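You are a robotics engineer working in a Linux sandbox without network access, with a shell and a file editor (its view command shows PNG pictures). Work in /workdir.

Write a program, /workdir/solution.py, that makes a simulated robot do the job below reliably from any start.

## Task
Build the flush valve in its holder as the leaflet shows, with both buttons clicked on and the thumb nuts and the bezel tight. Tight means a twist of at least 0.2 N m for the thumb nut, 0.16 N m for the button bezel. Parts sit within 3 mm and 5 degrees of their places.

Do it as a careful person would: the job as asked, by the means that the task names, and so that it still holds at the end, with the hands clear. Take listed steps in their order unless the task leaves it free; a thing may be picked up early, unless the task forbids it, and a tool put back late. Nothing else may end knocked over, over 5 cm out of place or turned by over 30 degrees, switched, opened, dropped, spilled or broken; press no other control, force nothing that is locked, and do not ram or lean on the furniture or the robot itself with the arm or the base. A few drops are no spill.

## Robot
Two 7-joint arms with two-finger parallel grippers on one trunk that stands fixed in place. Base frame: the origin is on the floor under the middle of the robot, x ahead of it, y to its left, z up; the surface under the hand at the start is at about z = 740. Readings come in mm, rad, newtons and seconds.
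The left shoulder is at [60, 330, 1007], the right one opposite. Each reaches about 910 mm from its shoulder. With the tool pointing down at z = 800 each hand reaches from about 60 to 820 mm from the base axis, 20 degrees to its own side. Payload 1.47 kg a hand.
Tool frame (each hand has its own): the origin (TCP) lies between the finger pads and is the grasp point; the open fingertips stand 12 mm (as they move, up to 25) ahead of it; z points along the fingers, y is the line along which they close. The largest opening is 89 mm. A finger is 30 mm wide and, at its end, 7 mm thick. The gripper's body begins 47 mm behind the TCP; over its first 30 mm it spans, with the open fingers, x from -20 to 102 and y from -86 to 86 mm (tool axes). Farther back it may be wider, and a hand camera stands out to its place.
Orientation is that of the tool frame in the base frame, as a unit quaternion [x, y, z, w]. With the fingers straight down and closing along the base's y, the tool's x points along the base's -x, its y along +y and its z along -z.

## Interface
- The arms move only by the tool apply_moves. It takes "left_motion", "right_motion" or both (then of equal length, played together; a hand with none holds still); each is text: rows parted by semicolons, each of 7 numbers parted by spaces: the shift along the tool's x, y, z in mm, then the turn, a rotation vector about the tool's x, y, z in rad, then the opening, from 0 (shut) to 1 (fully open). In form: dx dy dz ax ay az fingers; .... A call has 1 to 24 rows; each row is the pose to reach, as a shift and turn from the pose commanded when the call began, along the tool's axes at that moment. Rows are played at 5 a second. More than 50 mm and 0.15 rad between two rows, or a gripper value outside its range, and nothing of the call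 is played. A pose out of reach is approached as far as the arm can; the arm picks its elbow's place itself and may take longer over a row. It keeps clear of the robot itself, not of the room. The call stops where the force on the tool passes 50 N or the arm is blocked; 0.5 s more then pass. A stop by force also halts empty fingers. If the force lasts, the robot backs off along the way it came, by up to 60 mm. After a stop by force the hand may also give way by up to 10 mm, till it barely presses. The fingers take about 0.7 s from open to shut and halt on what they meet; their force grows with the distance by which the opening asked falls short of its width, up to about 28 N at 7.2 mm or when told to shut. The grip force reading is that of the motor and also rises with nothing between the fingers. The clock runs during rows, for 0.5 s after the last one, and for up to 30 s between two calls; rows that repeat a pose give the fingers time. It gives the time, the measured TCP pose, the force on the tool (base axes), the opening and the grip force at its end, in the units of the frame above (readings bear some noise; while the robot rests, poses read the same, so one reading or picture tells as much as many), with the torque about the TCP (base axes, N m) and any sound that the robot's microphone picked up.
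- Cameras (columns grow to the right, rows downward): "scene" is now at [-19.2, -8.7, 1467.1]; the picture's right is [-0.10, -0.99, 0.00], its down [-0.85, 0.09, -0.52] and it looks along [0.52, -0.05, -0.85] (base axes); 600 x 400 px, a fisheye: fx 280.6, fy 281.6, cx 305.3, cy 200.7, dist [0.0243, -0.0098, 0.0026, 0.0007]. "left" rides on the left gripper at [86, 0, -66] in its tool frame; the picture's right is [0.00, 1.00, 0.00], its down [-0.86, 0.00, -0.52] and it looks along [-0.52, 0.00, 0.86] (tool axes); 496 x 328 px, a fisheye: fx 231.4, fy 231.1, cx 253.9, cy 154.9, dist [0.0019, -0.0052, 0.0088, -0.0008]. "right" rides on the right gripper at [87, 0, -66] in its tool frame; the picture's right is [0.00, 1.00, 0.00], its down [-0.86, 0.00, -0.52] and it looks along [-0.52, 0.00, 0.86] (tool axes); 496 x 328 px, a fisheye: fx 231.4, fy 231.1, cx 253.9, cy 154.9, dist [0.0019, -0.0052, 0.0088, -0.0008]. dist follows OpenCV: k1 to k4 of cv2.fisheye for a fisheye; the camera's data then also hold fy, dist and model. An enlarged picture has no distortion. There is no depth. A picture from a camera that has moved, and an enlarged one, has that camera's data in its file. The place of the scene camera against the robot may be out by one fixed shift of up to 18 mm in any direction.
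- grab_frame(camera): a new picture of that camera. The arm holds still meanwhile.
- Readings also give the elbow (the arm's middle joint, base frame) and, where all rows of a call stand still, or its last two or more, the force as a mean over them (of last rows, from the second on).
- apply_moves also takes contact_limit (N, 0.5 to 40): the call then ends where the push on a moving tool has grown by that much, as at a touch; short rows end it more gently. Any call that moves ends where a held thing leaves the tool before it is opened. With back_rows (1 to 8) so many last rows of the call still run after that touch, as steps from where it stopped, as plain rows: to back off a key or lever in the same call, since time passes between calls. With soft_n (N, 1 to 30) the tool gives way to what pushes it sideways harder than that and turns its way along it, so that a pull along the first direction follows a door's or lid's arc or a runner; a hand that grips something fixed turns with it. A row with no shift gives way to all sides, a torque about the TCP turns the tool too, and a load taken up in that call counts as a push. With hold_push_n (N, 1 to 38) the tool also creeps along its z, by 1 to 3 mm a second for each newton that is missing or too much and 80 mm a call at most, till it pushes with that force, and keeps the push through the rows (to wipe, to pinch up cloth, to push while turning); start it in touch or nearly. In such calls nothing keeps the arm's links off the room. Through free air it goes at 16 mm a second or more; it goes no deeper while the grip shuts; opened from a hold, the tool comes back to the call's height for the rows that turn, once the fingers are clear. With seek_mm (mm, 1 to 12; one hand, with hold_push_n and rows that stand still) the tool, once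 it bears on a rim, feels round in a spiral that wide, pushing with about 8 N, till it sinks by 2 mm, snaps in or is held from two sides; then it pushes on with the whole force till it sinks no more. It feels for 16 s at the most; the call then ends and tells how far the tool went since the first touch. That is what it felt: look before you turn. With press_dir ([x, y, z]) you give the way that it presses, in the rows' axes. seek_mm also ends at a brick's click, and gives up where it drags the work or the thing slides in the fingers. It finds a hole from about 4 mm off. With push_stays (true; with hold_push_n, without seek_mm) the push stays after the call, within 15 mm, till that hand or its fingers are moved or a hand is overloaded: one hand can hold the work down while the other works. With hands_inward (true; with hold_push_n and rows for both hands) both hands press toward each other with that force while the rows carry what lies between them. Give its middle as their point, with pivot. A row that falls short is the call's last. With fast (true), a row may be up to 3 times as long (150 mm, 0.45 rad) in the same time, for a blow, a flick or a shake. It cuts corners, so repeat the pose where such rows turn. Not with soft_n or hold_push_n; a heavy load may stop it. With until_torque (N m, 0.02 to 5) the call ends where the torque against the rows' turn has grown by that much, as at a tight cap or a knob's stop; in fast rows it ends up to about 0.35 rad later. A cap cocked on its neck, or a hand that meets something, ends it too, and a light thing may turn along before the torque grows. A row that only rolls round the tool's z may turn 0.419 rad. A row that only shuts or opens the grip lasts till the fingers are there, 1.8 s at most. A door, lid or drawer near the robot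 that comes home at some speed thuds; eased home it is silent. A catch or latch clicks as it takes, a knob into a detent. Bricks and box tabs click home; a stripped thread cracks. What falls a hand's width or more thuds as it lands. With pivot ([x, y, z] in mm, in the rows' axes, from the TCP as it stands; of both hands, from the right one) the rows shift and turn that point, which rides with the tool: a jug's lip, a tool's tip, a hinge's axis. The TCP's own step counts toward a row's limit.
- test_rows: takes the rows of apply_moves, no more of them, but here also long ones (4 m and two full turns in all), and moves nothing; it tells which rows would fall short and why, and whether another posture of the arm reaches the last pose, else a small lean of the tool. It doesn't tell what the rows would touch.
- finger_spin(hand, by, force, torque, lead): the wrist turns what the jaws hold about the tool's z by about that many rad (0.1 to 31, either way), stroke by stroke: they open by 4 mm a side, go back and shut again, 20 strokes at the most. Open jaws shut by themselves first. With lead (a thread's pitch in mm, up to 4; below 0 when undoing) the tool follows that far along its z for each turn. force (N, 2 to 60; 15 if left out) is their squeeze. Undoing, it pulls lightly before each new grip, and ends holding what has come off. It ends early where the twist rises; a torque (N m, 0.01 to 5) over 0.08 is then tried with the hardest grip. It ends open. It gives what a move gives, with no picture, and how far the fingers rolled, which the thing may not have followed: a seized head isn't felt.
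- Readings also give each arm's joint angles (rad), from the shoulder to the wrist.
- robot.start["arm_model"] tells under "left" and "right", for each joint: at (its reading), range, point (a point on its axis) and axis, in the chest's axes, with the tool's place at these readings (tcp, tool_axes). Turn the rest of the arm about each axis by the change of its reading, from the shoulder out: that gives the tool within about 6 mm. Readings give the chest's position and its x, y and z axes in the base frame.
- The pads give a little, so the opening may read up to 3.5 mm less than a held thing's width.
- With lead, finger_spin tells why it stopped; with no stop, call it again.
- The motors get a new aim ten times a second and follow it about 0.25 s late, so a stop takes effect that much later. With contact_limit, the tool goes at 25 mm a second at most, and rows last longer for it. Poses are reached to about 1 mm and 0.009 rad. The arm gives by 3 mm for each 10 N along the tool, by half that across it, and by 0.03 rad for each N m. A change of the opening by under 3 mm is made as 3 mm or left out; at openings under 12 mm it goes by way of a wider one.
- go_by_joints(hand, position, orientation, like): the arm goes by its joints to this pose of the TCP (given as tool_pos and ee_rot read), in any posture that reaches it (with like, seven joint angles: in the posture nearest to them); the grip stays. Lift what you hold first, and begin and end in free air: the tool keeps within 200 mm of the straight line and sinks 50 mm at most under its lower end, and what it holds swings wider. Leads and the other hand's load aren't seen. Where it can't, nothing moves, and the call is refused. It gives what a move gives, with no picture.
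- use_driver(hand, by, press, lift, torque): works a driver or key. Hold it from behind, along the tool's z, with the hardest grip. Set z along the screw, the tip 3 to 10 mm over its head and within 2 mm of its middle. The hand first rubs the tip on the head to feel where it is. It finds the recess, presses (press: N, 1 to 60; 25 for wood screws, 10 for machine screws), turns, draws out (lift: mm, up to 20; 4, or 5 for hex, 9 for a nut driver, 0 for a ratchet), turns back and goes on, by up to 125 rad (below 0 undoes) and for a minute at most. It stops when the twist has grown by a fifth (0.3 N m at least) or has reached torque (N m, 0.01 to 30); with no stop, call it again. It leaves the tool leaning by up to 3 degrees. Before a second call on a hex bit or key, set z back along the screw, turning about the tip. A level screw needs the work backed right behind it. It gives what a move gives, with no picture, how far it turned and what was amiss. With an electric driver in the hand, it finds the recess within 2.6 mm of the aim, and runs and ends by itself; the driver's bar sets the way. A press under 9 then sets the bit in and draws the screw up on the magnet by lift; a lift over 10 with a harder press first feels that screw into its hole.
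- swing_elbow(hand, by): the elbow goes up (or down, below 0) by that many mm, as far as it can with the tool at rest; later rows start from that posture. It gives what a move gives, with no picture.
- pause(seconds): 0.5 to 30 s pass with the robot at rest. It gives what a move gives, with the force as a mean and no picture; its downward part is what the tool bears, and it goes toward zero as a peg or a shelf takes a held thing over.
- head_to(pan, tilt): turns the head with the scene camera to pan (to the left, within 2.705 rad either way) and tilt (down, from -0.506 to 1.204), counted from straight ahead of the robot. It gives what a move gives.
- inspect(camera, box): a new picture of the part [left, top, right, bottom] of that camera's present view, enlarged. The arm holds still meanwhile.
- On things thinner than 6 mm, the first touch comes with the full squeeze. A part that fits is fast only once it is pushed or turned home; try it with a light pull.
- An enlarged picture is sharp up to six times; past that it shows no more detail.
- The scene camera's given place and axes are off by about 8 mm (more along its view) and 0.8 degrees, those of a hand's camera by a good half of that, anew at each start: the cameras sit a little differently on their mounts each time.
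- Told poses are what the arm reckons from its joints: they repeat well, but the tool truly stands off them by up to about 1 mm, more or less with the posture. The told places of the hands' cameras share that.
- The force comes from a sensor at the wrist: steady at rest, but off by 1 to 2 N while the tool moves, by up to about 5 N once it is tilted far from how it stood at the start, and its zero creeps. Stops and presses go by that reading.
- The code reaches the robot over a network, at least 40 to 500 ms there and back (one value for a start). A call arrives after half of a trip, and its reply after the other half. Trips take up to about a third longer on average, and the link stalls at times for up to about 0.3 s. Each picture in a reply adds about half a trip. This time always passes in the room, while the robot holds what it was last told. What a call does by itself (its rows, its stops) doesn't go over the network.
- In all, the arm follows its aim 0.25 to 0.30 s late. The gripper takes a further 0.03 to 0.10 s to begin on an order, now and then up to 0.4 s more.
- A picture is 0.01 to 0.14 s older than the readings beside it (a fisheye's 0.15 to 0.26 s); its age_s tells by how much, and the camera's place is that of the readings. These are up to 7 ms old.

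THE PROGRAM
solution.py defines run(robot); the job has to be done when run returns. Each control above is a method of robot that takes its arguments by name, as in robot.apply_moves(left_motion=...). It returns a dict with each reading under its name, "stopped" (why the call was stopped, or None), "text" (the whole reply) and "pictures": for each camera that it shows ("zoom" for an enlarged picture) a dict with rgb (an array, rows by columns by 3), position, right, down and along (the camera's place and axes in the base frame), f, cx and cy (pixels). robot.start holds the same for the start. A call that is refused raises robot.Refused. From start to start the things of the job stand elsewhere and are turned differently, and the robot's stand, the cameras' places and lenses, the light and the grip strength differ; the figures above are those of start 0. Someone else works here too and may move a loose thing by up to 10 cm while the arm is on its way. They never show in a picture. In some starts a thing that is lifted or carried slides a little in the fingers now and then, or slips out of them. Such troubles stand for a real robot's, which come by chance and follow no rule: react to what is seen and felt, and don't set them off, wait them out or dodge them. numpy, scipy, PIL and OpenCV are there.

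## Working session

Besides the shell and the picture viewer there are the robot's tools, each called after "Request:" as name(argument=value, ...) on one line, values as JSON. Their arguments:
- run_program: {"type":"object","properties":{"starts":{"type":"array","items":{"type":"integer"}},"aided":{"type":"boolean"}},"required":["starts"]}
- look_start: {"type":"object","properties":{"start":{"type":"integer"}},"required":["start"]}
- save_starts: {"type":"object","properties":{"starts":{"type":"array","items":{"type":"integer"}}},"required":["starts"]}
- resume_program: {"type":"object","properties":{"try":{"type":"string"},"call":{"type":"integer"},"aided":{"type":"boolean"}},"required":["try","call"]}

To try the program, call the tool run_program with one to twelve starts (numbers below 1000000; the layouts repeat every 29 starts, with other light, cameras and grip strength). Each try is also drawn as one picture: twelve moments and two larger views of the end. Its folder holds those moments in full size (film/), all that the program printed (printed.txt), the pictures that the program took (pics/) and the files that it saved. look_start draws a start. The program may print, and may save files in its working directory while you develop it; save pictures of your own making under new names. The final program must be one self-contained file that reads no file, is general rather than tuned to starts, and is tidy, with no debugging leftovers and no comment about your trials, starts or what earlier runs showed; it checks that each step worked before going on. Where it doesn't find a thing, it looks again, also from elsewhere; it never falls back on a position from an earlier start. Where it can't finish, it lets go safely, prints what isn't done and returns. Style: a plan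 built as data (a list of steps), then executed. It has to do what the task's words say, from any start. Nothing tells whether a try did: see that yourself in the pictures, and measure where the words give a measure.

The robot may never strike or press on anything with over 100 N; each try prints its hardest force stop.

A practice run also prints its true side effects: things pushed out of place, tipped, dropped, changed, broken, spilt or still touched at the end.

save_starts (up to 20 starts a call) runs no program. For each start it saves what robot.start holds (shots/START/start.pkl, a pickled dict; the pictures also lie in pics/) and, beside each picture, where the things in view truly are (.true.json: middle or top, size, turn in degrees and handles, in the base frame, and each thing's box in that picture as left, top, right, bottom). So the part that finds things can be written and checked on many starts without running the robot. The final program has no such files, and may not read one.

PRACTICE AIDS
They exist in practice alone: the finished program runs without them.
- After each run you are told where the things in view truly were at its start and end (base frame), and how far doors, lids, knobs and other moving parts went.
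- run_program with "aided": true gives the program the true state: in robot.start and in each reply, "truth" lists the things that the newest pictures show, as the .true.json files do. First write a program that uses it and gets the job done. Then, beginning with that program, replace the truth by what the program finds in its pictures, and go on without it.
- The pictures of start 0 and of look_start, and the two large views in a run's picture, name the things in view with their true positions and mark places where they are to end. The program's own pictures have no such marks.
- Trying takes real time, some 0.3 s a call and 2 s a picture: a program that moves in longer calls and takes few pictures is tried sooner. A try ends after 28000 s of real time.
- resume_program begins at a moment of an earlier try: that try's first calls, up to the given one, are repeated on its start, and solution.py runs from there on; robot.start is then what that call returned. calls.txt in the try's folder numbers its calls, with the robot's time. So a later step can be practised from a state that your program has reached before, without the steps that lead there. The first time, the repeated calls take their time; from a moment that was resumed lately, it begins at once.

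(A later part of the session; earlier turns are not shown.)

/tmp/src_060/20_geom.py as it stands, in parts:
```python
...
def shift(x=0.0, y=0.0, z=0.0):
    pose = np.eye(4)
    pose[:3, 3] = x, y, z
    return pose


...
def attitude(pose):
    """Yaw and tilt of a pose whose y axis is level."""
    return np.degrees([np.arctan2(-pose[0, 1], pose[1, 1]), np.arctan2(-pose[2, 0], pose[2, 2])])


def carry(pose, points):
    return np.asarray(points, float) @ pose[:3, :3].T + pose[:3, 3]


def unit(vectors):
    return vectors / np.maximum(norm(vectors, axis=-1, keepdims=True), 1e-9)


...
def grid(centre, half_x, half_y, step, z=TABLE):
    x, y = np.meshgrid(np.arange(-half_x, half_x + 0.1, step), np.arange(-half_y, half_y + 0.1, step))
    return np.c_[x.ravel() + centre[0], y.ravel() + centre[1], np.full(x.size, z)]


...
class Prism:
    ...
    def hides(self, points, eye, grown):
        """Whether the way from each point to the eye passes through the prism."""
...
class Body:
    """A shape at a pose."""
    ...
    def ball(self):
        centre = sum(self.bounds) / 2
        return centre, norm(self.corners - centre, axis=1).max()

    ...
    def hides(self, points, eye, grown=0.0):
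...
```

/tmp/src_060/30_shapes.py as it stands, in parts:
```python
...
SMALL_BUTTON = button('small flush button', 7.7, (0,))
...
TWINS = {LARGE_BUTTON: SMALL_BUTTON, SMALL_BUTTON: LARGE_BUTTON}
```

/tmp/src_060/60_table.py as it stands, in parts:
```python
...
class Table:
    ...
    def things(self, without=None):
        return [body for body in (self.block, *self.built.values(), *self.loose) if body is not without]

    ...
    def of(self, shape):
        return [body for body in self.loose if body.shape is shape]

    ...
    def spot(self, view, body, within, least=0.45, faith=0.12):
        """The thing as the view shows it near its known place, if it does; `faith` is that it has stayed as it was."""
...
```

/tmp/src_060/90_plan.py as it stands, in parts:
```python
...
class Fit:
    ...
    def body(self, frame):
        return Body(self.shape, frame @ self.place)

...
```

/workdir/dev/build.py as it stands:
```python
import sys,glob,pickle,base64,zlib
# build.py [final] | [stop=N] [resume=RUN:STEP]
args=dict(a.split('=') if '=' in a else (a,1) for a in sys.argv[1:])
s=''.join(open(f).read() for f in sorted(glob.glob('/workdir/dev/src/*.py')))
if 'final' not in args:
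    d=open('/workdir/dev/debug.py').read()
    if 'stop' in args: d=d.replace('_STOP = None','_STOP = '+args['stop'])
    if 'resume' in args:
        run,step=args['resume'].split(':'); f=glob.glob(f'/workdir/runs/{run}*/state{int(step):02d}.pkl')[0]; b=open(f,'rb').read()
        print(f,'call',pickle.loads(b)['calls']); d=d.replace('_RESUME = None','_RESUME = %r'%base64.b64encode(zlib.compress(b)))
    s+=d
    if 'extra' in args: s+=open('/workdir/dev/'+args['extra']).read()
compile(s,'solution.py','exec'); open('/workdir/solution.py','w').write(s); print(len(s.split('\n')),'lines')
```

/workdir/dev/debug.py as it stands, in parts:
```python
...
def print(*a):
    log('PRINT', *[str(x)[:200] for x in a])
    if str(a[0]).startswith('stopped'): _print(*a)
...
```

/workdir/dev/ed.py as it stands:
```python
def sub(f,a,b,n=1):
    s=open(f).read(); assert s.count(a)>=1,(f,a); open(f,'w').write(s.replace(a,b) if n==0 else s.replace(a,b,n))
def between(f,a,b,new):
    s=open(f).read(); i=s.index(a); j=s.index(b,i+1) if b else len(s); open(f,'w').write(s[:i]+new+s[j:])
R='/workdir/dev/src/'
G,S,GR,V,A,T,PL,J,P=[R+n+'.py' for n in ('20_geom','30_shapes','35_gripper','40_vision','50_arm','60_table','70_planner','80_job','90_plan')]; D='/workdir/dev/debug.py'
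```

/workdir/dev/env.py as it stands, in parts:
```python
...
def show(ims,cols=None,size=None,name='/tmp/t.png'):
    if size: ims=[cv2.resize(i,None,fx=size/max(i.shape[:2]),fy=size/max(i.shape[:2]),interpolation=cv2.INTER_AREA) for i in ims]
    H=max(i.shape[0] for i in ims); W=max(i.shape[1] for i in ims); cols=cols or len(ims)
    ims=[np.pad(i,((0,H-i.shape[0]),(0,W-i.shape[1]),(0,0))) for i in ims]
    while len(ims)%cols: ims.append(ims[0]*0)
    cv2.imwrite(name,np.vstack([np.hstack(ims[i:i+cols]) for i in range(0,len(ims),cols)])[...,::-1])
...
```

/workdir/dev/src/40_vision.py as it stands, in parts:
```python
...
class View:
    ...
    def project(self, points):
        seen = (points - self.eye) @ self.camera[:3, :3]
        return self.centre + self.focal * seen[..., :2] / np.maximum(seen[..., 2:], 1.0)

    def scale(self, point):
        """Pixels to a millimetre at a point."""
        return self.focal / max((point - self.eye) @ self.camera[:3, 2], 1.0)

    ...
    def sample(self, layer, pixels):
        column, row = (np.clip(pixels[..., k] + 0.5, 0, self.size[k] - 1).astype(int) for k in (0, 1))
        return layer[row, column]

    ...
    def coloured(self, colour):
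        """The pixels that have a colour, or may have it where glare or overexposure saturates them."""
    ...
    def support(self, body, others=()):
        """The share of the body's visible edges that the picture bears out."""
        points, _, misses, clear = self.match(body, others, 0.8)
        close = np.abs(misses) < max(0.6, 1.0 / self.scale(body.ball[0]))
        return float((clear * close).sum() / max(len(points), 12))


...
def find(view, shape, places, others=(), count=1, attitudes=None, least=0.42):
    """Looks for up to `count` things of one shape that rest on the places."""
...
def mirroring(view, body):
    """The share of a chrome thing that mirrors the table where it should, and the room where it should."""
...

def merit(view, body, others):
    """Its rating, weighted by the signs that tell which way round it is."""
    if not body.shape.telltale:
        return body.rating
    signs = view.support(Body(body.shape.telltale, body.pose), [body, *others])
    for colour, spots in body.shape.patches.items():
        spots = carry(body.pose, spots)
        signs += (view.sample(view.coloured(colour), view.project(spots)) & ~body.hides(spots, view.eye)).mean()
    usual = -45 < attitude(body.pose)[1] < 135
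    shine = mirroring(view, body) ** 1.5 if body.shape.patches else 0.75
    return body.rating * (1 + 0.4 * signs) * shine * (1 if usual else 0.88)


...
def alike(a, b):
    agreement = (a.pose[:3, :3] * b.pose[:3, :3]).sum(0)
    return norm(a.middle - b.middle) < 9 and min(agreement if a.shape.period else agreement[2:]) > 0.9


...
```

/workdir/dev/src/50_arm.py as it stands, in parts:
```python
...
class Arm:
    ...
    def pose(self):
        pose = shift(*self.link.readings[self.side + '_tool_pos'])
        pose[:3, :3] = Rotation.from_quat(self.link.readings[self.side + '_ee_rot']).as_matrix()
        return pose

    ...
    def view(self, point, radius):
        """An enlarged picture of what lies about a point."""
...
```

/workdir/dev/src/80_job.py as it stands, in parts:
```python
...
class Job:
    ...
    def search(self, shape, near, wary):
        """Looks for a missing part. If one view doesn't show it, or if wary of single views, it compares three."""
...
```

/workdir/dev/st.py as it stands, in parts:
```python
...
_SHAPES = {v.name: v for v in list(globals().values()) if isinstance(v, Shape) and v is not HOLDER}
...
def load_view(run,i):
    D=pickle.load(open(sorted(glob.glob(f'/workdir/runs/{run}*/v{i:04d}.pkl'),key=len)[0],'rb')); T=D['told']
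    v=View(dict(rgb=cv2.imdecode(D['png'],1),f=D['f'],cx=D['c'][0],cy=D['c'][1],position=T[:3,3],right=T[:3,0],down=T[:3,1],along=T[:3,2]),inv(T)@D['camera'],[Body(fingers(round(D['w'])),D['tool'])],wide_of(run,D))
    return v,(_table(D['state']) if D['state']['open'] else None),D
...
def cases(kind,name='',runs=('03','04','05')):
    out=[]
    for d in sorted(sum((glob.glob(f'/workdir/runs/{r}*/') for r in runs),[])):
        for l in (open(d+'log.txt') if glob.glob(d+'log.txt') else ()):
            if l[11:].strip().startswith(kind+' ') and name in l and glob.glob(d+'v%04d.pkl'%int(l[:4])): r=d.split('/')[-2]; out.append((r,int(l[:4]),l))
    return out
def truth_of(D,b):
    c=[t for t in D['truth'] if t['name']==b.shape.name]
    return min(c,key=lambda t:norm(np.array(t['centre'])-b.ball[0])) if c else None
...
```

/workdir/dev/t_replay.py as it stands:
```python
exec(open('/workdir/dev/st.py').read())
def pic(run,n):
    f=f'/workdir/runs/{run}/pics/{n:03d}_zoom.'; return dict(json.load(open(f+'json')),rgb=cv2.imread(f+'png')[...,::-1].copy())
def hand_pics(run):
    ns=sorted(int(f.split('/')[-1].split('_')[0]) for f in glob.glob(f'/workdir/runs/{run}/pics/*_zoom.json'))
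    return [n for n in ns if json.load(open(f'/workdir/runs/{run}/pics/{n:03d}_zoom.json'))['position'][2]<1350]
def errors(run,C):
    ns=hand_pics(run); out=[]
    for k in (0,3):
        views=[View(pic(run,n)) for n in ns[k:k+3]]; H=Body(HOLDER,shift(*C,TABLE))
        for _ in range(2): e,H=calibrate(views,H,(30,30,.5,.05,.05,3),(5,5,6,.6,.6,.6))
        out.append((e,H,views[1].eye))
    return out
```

```bash
cd /workdir; sed -n 133,275p dev/src/80_job.py; tail -75 dev/src/90_plan.py
```

```text
    def choose(self, part, step=None):
        """The handiest move for a step, or else out of the way, that the robot itself finds no fault with."""
        for thorough in (False, True):
            planner = Planner(self.arms, self.table, part, thorough, self.lessons)
            for move in planner.options(step) if step else islice(planner.shunts(), 12):
                if self.can_reach(move.grip.arm, move.course):
                    return move
        return None

    def approach(self, part, step=None):
        """Brings a hand over a part; gives the part as seen from there, or None if it is somewhere else."""
        move = self.choose(part, step)
        if move and tilt_of(move.grip.tool) < 40:
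            arm = move.grip.arm
            self.travel(arm, arm.drawn_in(raised(move.grip.tool, 120)), WIDEST)
        else:
            arm = self.bring_camera(part.middle, TABLE + 150, move and [move.grip.arm])
        seen = self.table.refresh(arm.view(part.middle, 150), part)
        if seen and seen.shape.telltale:
            rough, seen = seen, self.look_closely(arm, seen) or seen
            self.table.swap(rough, seen)
        return seen if seen and norm(seen.middle - part.middle) < 25 else None

    def look_closely(self, arm, part, faith=0.12):
        return self.table.spot(arm.view(part.middle, 1.2 * part.ball[1] + 15), part, 7, 0.35, faith)

    def fetch(self, step):
        """Takes up a part for a step; gives the move that was chosen for it."""
        table, last_seen = self.table, [grip.part.middle for grip in self.lessons.fumbles[-1:]]
        for attempt in range(8):
            if table.missing(step.shape):
                self.search(step.shape, last_seen, wary=attempt % 3 == 2)
            part = table.next_for(step)
            last_seen = [part.middle]
            part = self.approach(part, step)
            move = part and self.choose(part, step)
            if move:
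                self.take(part, move)
                return move
            if part and not any(map(self.shunt, self.blockers(part))) and not self.drag(part):
                table.swap(part)
                raise Trouble(f'no hand has a way to take the {part.shape.name}')
        raise Trouble(f'the {step.shape.name} is not found where it seemed to be')

    def blockers(self, part):
        """The loose parts beside one, the nearest first, if it could be gripped without them."""
        beside = [other for other in self.table.loose if other.shape.hold and 0 < apart(other.pose, part.pose) < 150]
        cleared = copy(self.table)
        cleared.loose = [other for other in cleared.loose if other not in beside]
        if not any(Planner(self.arms, cleared, part, True, self.lessons).grips(part)):
            return []
        return sorted(beside, key=lambda other: apart(other.pose, part.pose))

    def drag(self, part):
        """Draws a part that cannot be gripped into the open, with the fingertips on top of it; False if no hand can."""
        for arm, tool, way in islice(Planner(self.arms, self.table, part, True).drags(), 12):
            if self.can_reach(arm, [raised(tool, 50), tool, way @ tool]):
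                self.travel(arm, raised(tool, 50), GAP)
                self.table.swap(part, part.moved(way @ part.pose))
                if not arm.feel(raised(tool, -5), force=3):
                    arm.play(arm.way([way @ arm.aim], step=2), hold_push_n=4, press_dir=arm.downward)
                arm.go(raised(arm.pose, 50), step=10)
                return True
        return False

    def shunt(self, part):
        """Moves a part to a roomy place; False if no hand can."""
        if part not in self.table.loose or not self.choose(part):
            return False
        part = self.approach(part)
        move = part and self.choose(part)
        if move:
            self.take(part, move)
            self.put_down(move)
        return True

    def close_in(self, grip):
        """Brings the open fingers about a part, looking again on the way; gives the part as last seen."""
        part, arm = grip.part, grip.arm
        relative = inv(part.pose) @ grip.tool
        above = part.bounds[1][2] + 12 - fingertips(grip.tool, grip.opening)
        arm.go(raised(grip.tool, above))
        for height in (above, 0):
            if height == 0 and not arm.feel(part.pose @ relative, step=4):
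                raise Trouble(f'the fingers touched something beside the {part.shape.name}')
            seen = self.look_closely(arm, part, faith=0.15 + abs(tilt_of(grip.tool)) / 150)
            if seen is None or norm(untwist(inv(part.pose) @ seen.pose)[3:]) > 12:
                if seen and seen.rating > CLEAR:
                    self.table.loose.append(seen)
                raise Trouble(f'the {part.shape.name} does not lie as it seemed to')
            part = seen
            arm.go(raised(part.pose @ relative, height))
        return part

    def take(self, part, move):
        """Grips a part and lifts it. If that fails, the part counts as missing until it is seen anew."""
        grip = move.grip
        arm, width = grip.arm, grip.width - part.hold.gives
        above = part.bounds[1][2] + 47 - fingertips(grip.tool, grip.opening)
        self.travel(arm, arm.drawn_in(raised(grip.tool, above)), grip.opening)
        self.table.swap(part)
        self.lessons.fumbles.append(grip)
        part = self.close_in(grip)
        if arm.contorted and arm.fault(move.course[2:]):
            raise Trouble(f'the {arm.side} arm could not carry the {part.shape.name} from this posture')
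        arm.jaws(width - 8)
        if not -4 < arm.opening - width < 2.5:
            arm.jaws(grip.opening)
            raise Trouble(f'the fingers did not close on the {part.shape.name} as they should')
        self.lessons.fumbles.pop()
        arm.load, arm.gripped = part.moved(inv(arm.pose) @ part.pose), width
        arm.go(raised(arm.pose, 8), step=4)
        arm.go(raised(arm.pose, 40), step=20)

    @staticmethod
    def weigh_up(arm, view):
        """Measures how the part sits in the fingers; False if it isn't seen there."""
        held = follow(view, arm.held, arm.pose)
        if held.rating > 0.4:
            arm.load = held.moved(inv(arm.pose) @ held.pose)
        return held.rating > 0.4

    @staticmethod
    def tool_for(arm, goal):
        """The tool's pose that puts the held part at a pose; a round part keeps its present turn."""
        if not arm.load.shape.period and abs(attitude(goal)[1]) < 45:
            goal = goal @ turn(z=wrap(heading_of(arm.held.pose @ DOWN) - heading_of(goal @ DOWN)))
        return goal @ inv(arm.load.pose)

    def put_down(self, move):
        """Puts the held part down on the table."""
        arm, goal = move.grip.arm, move.goal
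        self.travel(arm, arm.drawn_in(raised(goal @ inv(arm.load.pose), 70)))
        if not move.grip.part.hold.gives:
            self.weigh_up(arm, arm.view_load())
        tool = self.tool_for(arm, goal)
        if arm.feel(raised(tool, move.rise), step=5):
            arm.feel(raised(tool, -1.0), force=4, step=1.5)
        arm.let_go(move.opening)
        self.table.loose.append(move.stop)
        self.lessons.stops.append(move.stop)
        arm.go(raised(arm.pose, 50), step=20)
        if firm == 2 and excess is not None and excess > SEATED - step.sinks:
            excess = job.push_down(step, 5)
        if firm < 2 or excess is None or excess > SEATED - step.sinks:
            raise Trouble(f'the {step.shape.name} is not tight on its seat')
        job.table.settle(step, sunk=True)


@dataclass(frozen=True)
class StandBack:
    name: str

    def do(self, job):
        job.recover()
        for arm in job.arms:
            job.park(arm)


FOOTING = Fit('the base, which is in the holder', BASE)


def make_plan():
    """The leaflet's steps. The holder's +y end is the one that the valve's axis is nearer to."""
    tube = Fit('put the overflow tube on the seal', TUBE, FOOTING, VALVE_Y, 88, 53, 46)
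    bridge = Fit('put the bridge on the columns', BRIDGE, FOOTING, 0, 160.5, 141, 136, yaw=90)
    nuts = [Fit('put a thumb nut on its column', NUT, bridge, COLUMN_Y * end, 160.5, 156.5, 152.5, sinks=7.5)
            for end in ENDS]
    buttons = [Fit('put the large button on its rod', LARGE_BUTTON, bridge, VALVE_Y - ROD_Y, 186, 180, 168,
                   sinks=1, drop=8.5, yaw=-90, square=True),
               Fit('put the small button on its rod', SMALL_BUTTON, bridge, VALVE_Y + ROD_Y, 191, 180, 168,
                   sinks=1, drop=9.5, yaw=90, low=16, square=True)]
    bezel = Fit('put the bezel over the buttons', BEZEL, bridge, VALVE_Y, 191, 165, 161, sinks=6)
    steps = [
        Fit('push the seal onto its seat', SEAL, FOOTING, VALVE_Y, 88, 82, 42, drop=0.0, square=True, push=36),
        tube,
        Fit('put the large float on the tube', LARGE_FLOAT, tube, VALVE_Y, 144, 139.5, 52, drop=12, low=15),
        Fit('put the first collar on the tube', COLLAR, tube, VALVE_Y, 144, 139.5, 78),
        Fit('put the small float on the tube', SMALL_FLOAT, tube, VALVE_Y, 144, 139.5, 93),
        Fit('put the second collar on the tube', COLLAR, tube, VALVE_Y, 144, 139.5, 115),
        *(Fit('put a spacer on its column', SPACER, FOOTING, COLUMN_Y * end, 160.5, 100, 36) for end in ENDS),
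        bridge,
        *(step for nut in nuts for step in (nut, Tighten('tighten the thumb nut', nut, lead=1.25, torque=0.3))),
        *(Fit('put a push rod into the bridge', ROD, bridge, VALVE_Y + ROD_Y * end, 167, 160, 148) for end in ENDS),
        *(step for button in buttons for step in (button, Click('click the button on', button))),
        bezel, Tighten('tighten the bezel', bezel, lead=2.0, torque=0.25),
    ]
    fits = tuple(step for step in steps if isinstance(step, Fit))
    return [Survey('find the holder and the parts'), MakeRoom('make room about the holder', fits), *steps]


def carry_out(job, step):
    """Does a step, and tries again until it is done or the same thing keeps going wrong."""
    job.lessons = Lessons()
    troubles = Counter()
    while max(troubles.values(), default=0) < 4 and troubles.total() < 10:
        try:
            if troubles:
                job.recover()
            return step.do(job)
        except Trouble as trouble:
            print(f'{step.name}: {trouble}')
            troubles[str(trouble)] += 0.5 if isinstance(trouble, Slip) else 1
    raise GiveUp(f'too much went wrong in trying to {step.name}')


def run(robot):
    plan = make_plan()
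    job = Job(robot, Counter([RACK] + [step.shape for step in plan if isinstance(step, Fit)]))
    for steps in (plan, [StandBack('let go and take the hands clear')]):
        try:
            while steps:
                carry_out(job, steps[0])
                print('done:', steps.pop(0).name)
        except GiveUp as reason:
            print(f'stopped: {reason}')
            print('not done:', '; '.join(step.name for step in steps))
```

```bash
cd /workdir; cat > /tmp/k.py <<'E'
exec(open('/workdir/dev/t_replay.py').read())
r='062_start5003'; ims=[]
_,tb,_=load_view(r,819); down=tb.of(SMALL_BUTTON)[0]
_,tb,_=load_view(r,791); up=tb.of(SMALL_BUTTON)[0]; others=tb.things(up)
for n in (789,791,796,804,806,812):
    v,_,D=load_view(r,n); out=[]
    for b in (up,down):
        f=find(v,b.shape,grid(b.middle,10,10,1.5,740),others,1,[attitude(b.pose)],0.1)
        if f:
            b=f[0]; tell=v.support(Body(b.shape.telltale,b.pose),[b,*others])
            out.append('r%.2f tell%.2f mir%.2f merit%.2f'%(b.rating,tell,mirroring(v,b),merit(v,b,others)))
    ray=unit(down.middle-v.eye); print(n,'elev %.0f'%np.degrees(np.arcsin(-ray[2])),out)
    c=v.project(down.middle).astype(int); h=int(35*v.scale(down.middle)); sl=(slice(max(c[1]-h,0),c[1]+h),slice(max(c[0]-h,0),c[0]+h))
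    ims.append([cv2.resize(x[sl],(220,220)) for x in (v.rgb,np.uint8((v.coloured('chrome')|v.coloured('hole'))[...,None]*np.array([255,255,255])))])
show([i[k] for k in range(2) for i in ims],cols=6)
E
python /tmp/k.py; grep -n "class Lessons" -A12 dev/src/*.py
```

```text
789 elev 68 ['r0.82 tell0.95 mir0.95 merit1.05', 'r0.72 tell0.53 mir1.00 merit0.89']
791 elev 68 ['r0.84 tell0.67 mir0.99 merit1.05', 'r0.87 tell0.70 mir1.00 merit1.06']
796 elev 53 ['r0.68 tell0.53 mir0.99 merit0.80', 'r0.93 tell0.94 mir1.00 merit1.41']
804 elev 67 ['r0.73 tell0.75 mir0.99 merit0.93', 'r0.77 tell0.52 mir0.98 merit0.81']
806 elev 67 ['r0.91 tell0.94 mir1.00 merit1.24', 'r0.87 tell0.72 mir1.00 merit1.07']
812 elev 49 ['r0.67 tell0.04 mir1.00 merit0.68', 'r0.96 tell0.98 mir1.00 merit1.52']
dev/src/70_planner.py:36:class Lessons:
dev/src/70_planner.py-37-    """What has already been tried during the present step."""
dev/src/70_planner.py-38-    setbacks: list = field(default_factory=list)  # the arms and tilts with which it failed
dev/src/70_planner.py-39-    fumbles: list = field(default_factory=list)   # the grips that did not take hold
dev/src/70_planner.py-40-    stops: list = field(default_factory=list)     # the part as it was put down on the way
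dev/src/70_planner.py-41-
dev/src/70_planner.py-42-
dev/src/70_planner.py-43-def handiest(grips):
dev/src/70_planner.py-44-    """The cheapest grips, and a few for each other arm and tilt."""
dev/src/70_planner.py-45-    chosen, kinds = [], Counter()
dev/src/70_planner.py-46-    for grip in sorted(grips, key=lambda grip: grip.cost):
dev/src/70_planner.py-47-        kind = grip.arm, round(tilt_of(grip.tool))
dev/src/70_planner.py-48-        kinds[kind] += 1
```

View /tmp/t.png

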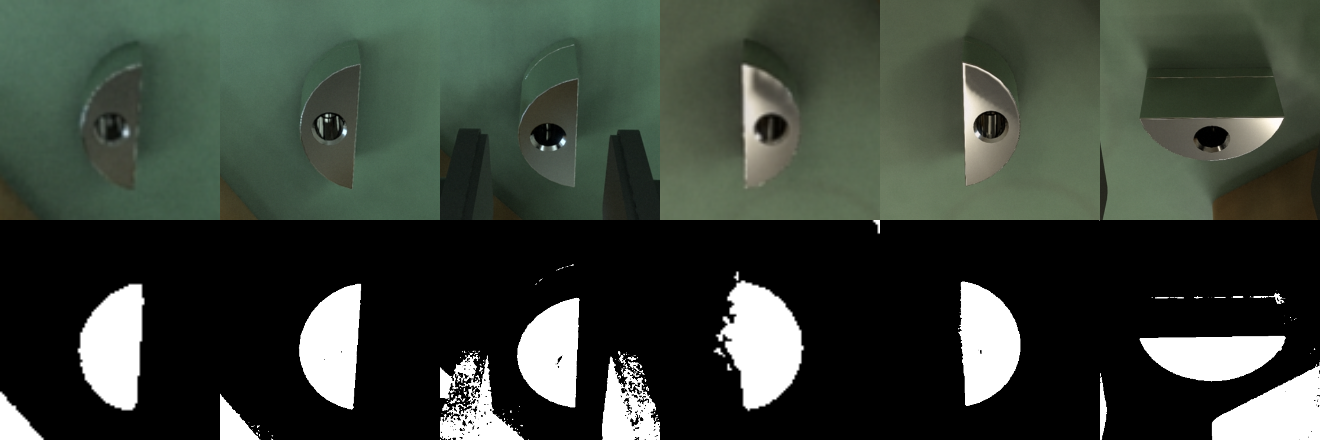

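```bash
cd /workdir; grep -n "patches" -B12 -A3 dev/src/30_shapes.py | sed -n 1,50p; ls dev/t_*; cat > /tmp/k2.py <<'E'
exec(open('/workdir/dev/t_replay.py').read())
R=[]
for kind in ('spot','refresh'):
  for r,n,l in cases(kind,'flush button',runs=('048','054','059','062')):
    m=re.search(kind+r' ([a-z ]+) \[(.*?)\] rot\[(.*?)\] r([\d.]+)',l)
    if not m or float(m.group(4))<0.6: continue
    try: v,tb,D=load_view(r,n)
    except Exception: continue
    T=shift(*np.array(m.group(2).split(),float)); T[:3,:3]=Rotation.from_rotvec(np.array(m.group(3).split(),float),degrees=True).as_matrix()
    b=Body(_SHAPES[m.group(1)],T); t=truth_of(D,b)
    if not t or norm(np.array(t['centre'])-b.ball[0])>9: continue
    sp=carry(b.pose,b.shape.patches['blue']); vis=(~b.hides(sp,v.eye)).mean(); facing=unit(v.eye-sp.mean(0))@b.pose[:3,2]
    blue=(v.sample(v.coloured('blue'),v.project(sp))&~b.hides(sp,v.eye)).mean()
    if not R: print(t)
    tt=[x for k,x in t.items() if 'tilt' in k or 'tipp' in k]
    R.append((kind=='spot',attitude(b.pose)[1],tt[0] if tt else 0,vis,facing,blue,v.scale(b.middle)))
    if blue==0 and facing>0.5: print(r,n,kind,b.shape.name[:5],np.round(R[-1][1:],2))
R=np.array(R)
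for s in (0,1):
    m=(R[:,0]==s)&(R[:,4]>0.5)&(R[:,2]<30); print(s,m.sum(),np.percentile(R[m,5],[1,5,10,25,50]))
E
python /tmp/k2.py 2>&1 | tail -40 | cut -c1-250
```

```text
21-                 fallen_hold=Hold(0, 1, sided=True), leans={30: 1})
22-
23-
24-def button(name, flat, dots):
25-    """The origin is the socket, x points away from the flat side."""
26-    half = np.degrees(np.arccos((12 - flat) / 21))
27-    outline = arc(21, -12, 0, -half, half, 25)
28-    face = 0.7 * outline + 0.3 * outline.mean(0)
29-    marks = [rim(outline, 19.5), rim(disc(5.2), 0), *(rim(disc(2.4, 0, y), 24) for y in dots)]
30-    rests = {0: rim(face, 24, most=12)[0], 90: levels([[-flat, y] for y in (-15, -5, 5, 15)], (5, 10, 15)),
31-             180: rim(face, 0, most=12)[0], -90: levels(arc(21, -12, 0, -24, 24, 4), (5, 10, 15))}
32-    telltale = Shape('groove, socket and dots', [Prism(box(-flat - 0.1, -flat, -18, 18), 19.2, 19.8)], marks)
33:    patches = {'blue': levels(np.vstack([disc(1, 0, y) for y in dots]), [24.1]), 'hole': levels(disc(1.5), [-0.1])}
34-    return Shape(name, [Prism(outline, 0, 24)], marks, 'chrome', rests, 360,
35:                 Hold(np.ptp(outline[:, 1]), 12, x=max(-flat + 1, -10), sided=True), telltale=telltale, patches=patches)
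36-
37-
38-VALVE_Y, COLUMN_Y, ROD_Y, SLOT_Y = 5.0, 67.0, 12.0, 24.0
dev/t_chrome.py
dev/t_chrome2.py
dev/t_clue2.py
dev/t_fall.py
dev/t_mem.py
dev/t_over.py
dev/t_plan.py
dev/t_replay.py
dev/t_survey.py
dev/t_twin.py
dev/t_twin2.py
{'name': 'large flush button', 'centre': [327.0, -30.0, 752.0], 'size': [23.0, 42.0, 24.0], 'yaw': 59.0, 'tilt': 0, 'foot_top_z': [740.0, 764.0]}
062_start5003 791 spot small [ -0.   180.     1.     0.92   0.     5.43]
062_start5003 806 spot small [ -0.   180.     1.     0.91   0.     5.57]
054_start46 592 refresh large [-0.    0.    1.    0.91  0.    1.35]
059_start2916 700 refresh small [-0.    0.    1.    0.92  0.    1.34]
059_start2927 701 refresh small [-0.    0.    1.    0.93  0.    1.39]
062_start5003 789 refresh small [ -0.   180.     1.     0.92   0.     1.37]
062_start5003 804 refresh small [  0.   180.     1.     0.91   0.     1.41]
0 75 [0.   0.6  0.96 1.   1.  ]
1 224 [0.25 0.52 0.86 1.   1.  ]
```

```bash
cd /workdir; cat > /tmp/e.py <<'E'
exec(open('/workdir/dev/ed.py').read())
sub(V,'''def merit(view, body, others):
''','''def lacks_dots(view, body):
    """Whether a close view should show a button's face, and yet shows the dots of neither button there."""
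    spots = carry(body.pose, np.vstack([shape.patches['blue'] for shape in TWINS]))
    return (view.scale(spots[0]) > 3 and unit(view.eye - spots[0]) @ body.pose[:3, 2] > 0.6
            and not view.sample(view.coloured('blue'), view.project(spots)).any())


def merit(view, body, others):
''')
sub(V,"    shine = mirroring(view, body) ** 1.5 if body.shape.patches else 0.75\n    return body.rating * (1 + 0.4 * signs) * shine *",
"    looks = mirroring(view, body) ** 1.5 * (1 - 0.3 * lacks_dots(view, body)) if body.shape in TWINS else 0.75\n    return body.rating * (1 + 0.4 * signs) * looks *")
E
python /tmp/e.py; grep -n "patches" dev/src/*.py | cut -c1-110; cat > /tmp/k3.py <<'E'
exec(open('/workdir/dev/t_replay.py').read())
new=lacks_dots; N=0
for r,n,l in cases('spot','flush button',runs=sys.argv[1:]):
    m=re.search(r'spot ([a-z ]+) \[(.*?)\] rot\[(.*?)\] r([\d.]+)',l)
    if not m: continue
    try: v,tb,D=load_view(r,n)
    except Exception: continue
    T=shift(*np.array(m.group(2).split(),float)); T[:3,:3]=Rotation.from_rotvec(np.array(m.group(3).split(),float),degrees=True).as_matrix()
    b=Body(_SHAPES[m.group(1)],T); t=truth_of(D,b); tb.loose=[o for o in tb.loose if o.shape is not b.shape]
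    lacks_dots=lambda *a:False; a=tb.spot(v,b,7,0.35,0.12); lacks_dots=new; c=tb.spot(v,b,7,0.35,0.12); N+=1
    if (a is None)!=(c is None) or (a and not alike(a,c)) or (c and not alike(b,c)): print(r,n,b.shape.name[:5],'logged',np.round(attitude(b.pose)),'old',a and np.round(attitude(a.pose)),'new',c and np.round(attitude(c.pose)),'truth',t and t['tilt'],flush=True)
print(N)
E
(timeout 400 python /tmp/k3.py 054 062 > /tmp/f1.txt 2>&1 & timeout 400 python /tmp/k3.py 059 > /tmp/f2.txt 2>&1; wait); cat /tmp/f1.txt /tmp/f2.txt | cut -c1-190 | head -40
```

```text
dev/src/20_geom.py:187:    `telltale` outlines and coloured `patches` show which way round it is.
dev/src/20_geom.py:200:    patches: dict = field(default_factory=dict)
dev/src/30_shapes.py:33:    patches = {'blue': levels(np.vstack([disc(1, 0, y) for y in dots]), [24.1]), 'hole
dev/src/30_shapes.py:35:                 Hold(np.ptp(outline[:, 1]), 12, x=max(-flat + 1, -10), sided=True), t
dev/src/40_vision.py:150:        patches = []
dev/src/40_vision.py:155:                patches.append((distance, np.int32(np.rint(np.clip(self.project(corne
dev/src/40_vision.py:157:        for distance, pixels in sorted(patches, key=lambda patch: -patch[0]):
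dev/src/40_vision.py:413:    spots = carry(body.pose, np.vstack([shape.patches['blue'] for shape in TWINS]))
dev/src/40_vision.py:423:    for colour, spots in body.shape.patches.items():
062_start5003 791 small logged [-128.   -0.] old [-128.   -0.] new [  53. -180.] truth 180
062_start5003 806 small logged [-127.   -0.] old [-127.   -0.] new [  53. -180.] truth 180
062_start5003 851 small logged [  90. -180.] old [-90.   0.] new [  90. -180.] truth 180
178
107
```

```bash
cd /workdir; python dev/build.py final; awk 'length>120' solution.py | wc -l; python -m pyflakes solution.py 2>&1 | head -5; grep -n -i "open(\|pickle\|truth\|debug\|start [0-9]" solution.py | head; cp solution.py /tmp/solution_063.py; rm -rf /tmp/src_063; cp -r dev/src /tmp/src_063; pgrep -af "python /tmp"
```

```text
2399 lines
0
python3.13: No module named pyflakes
```

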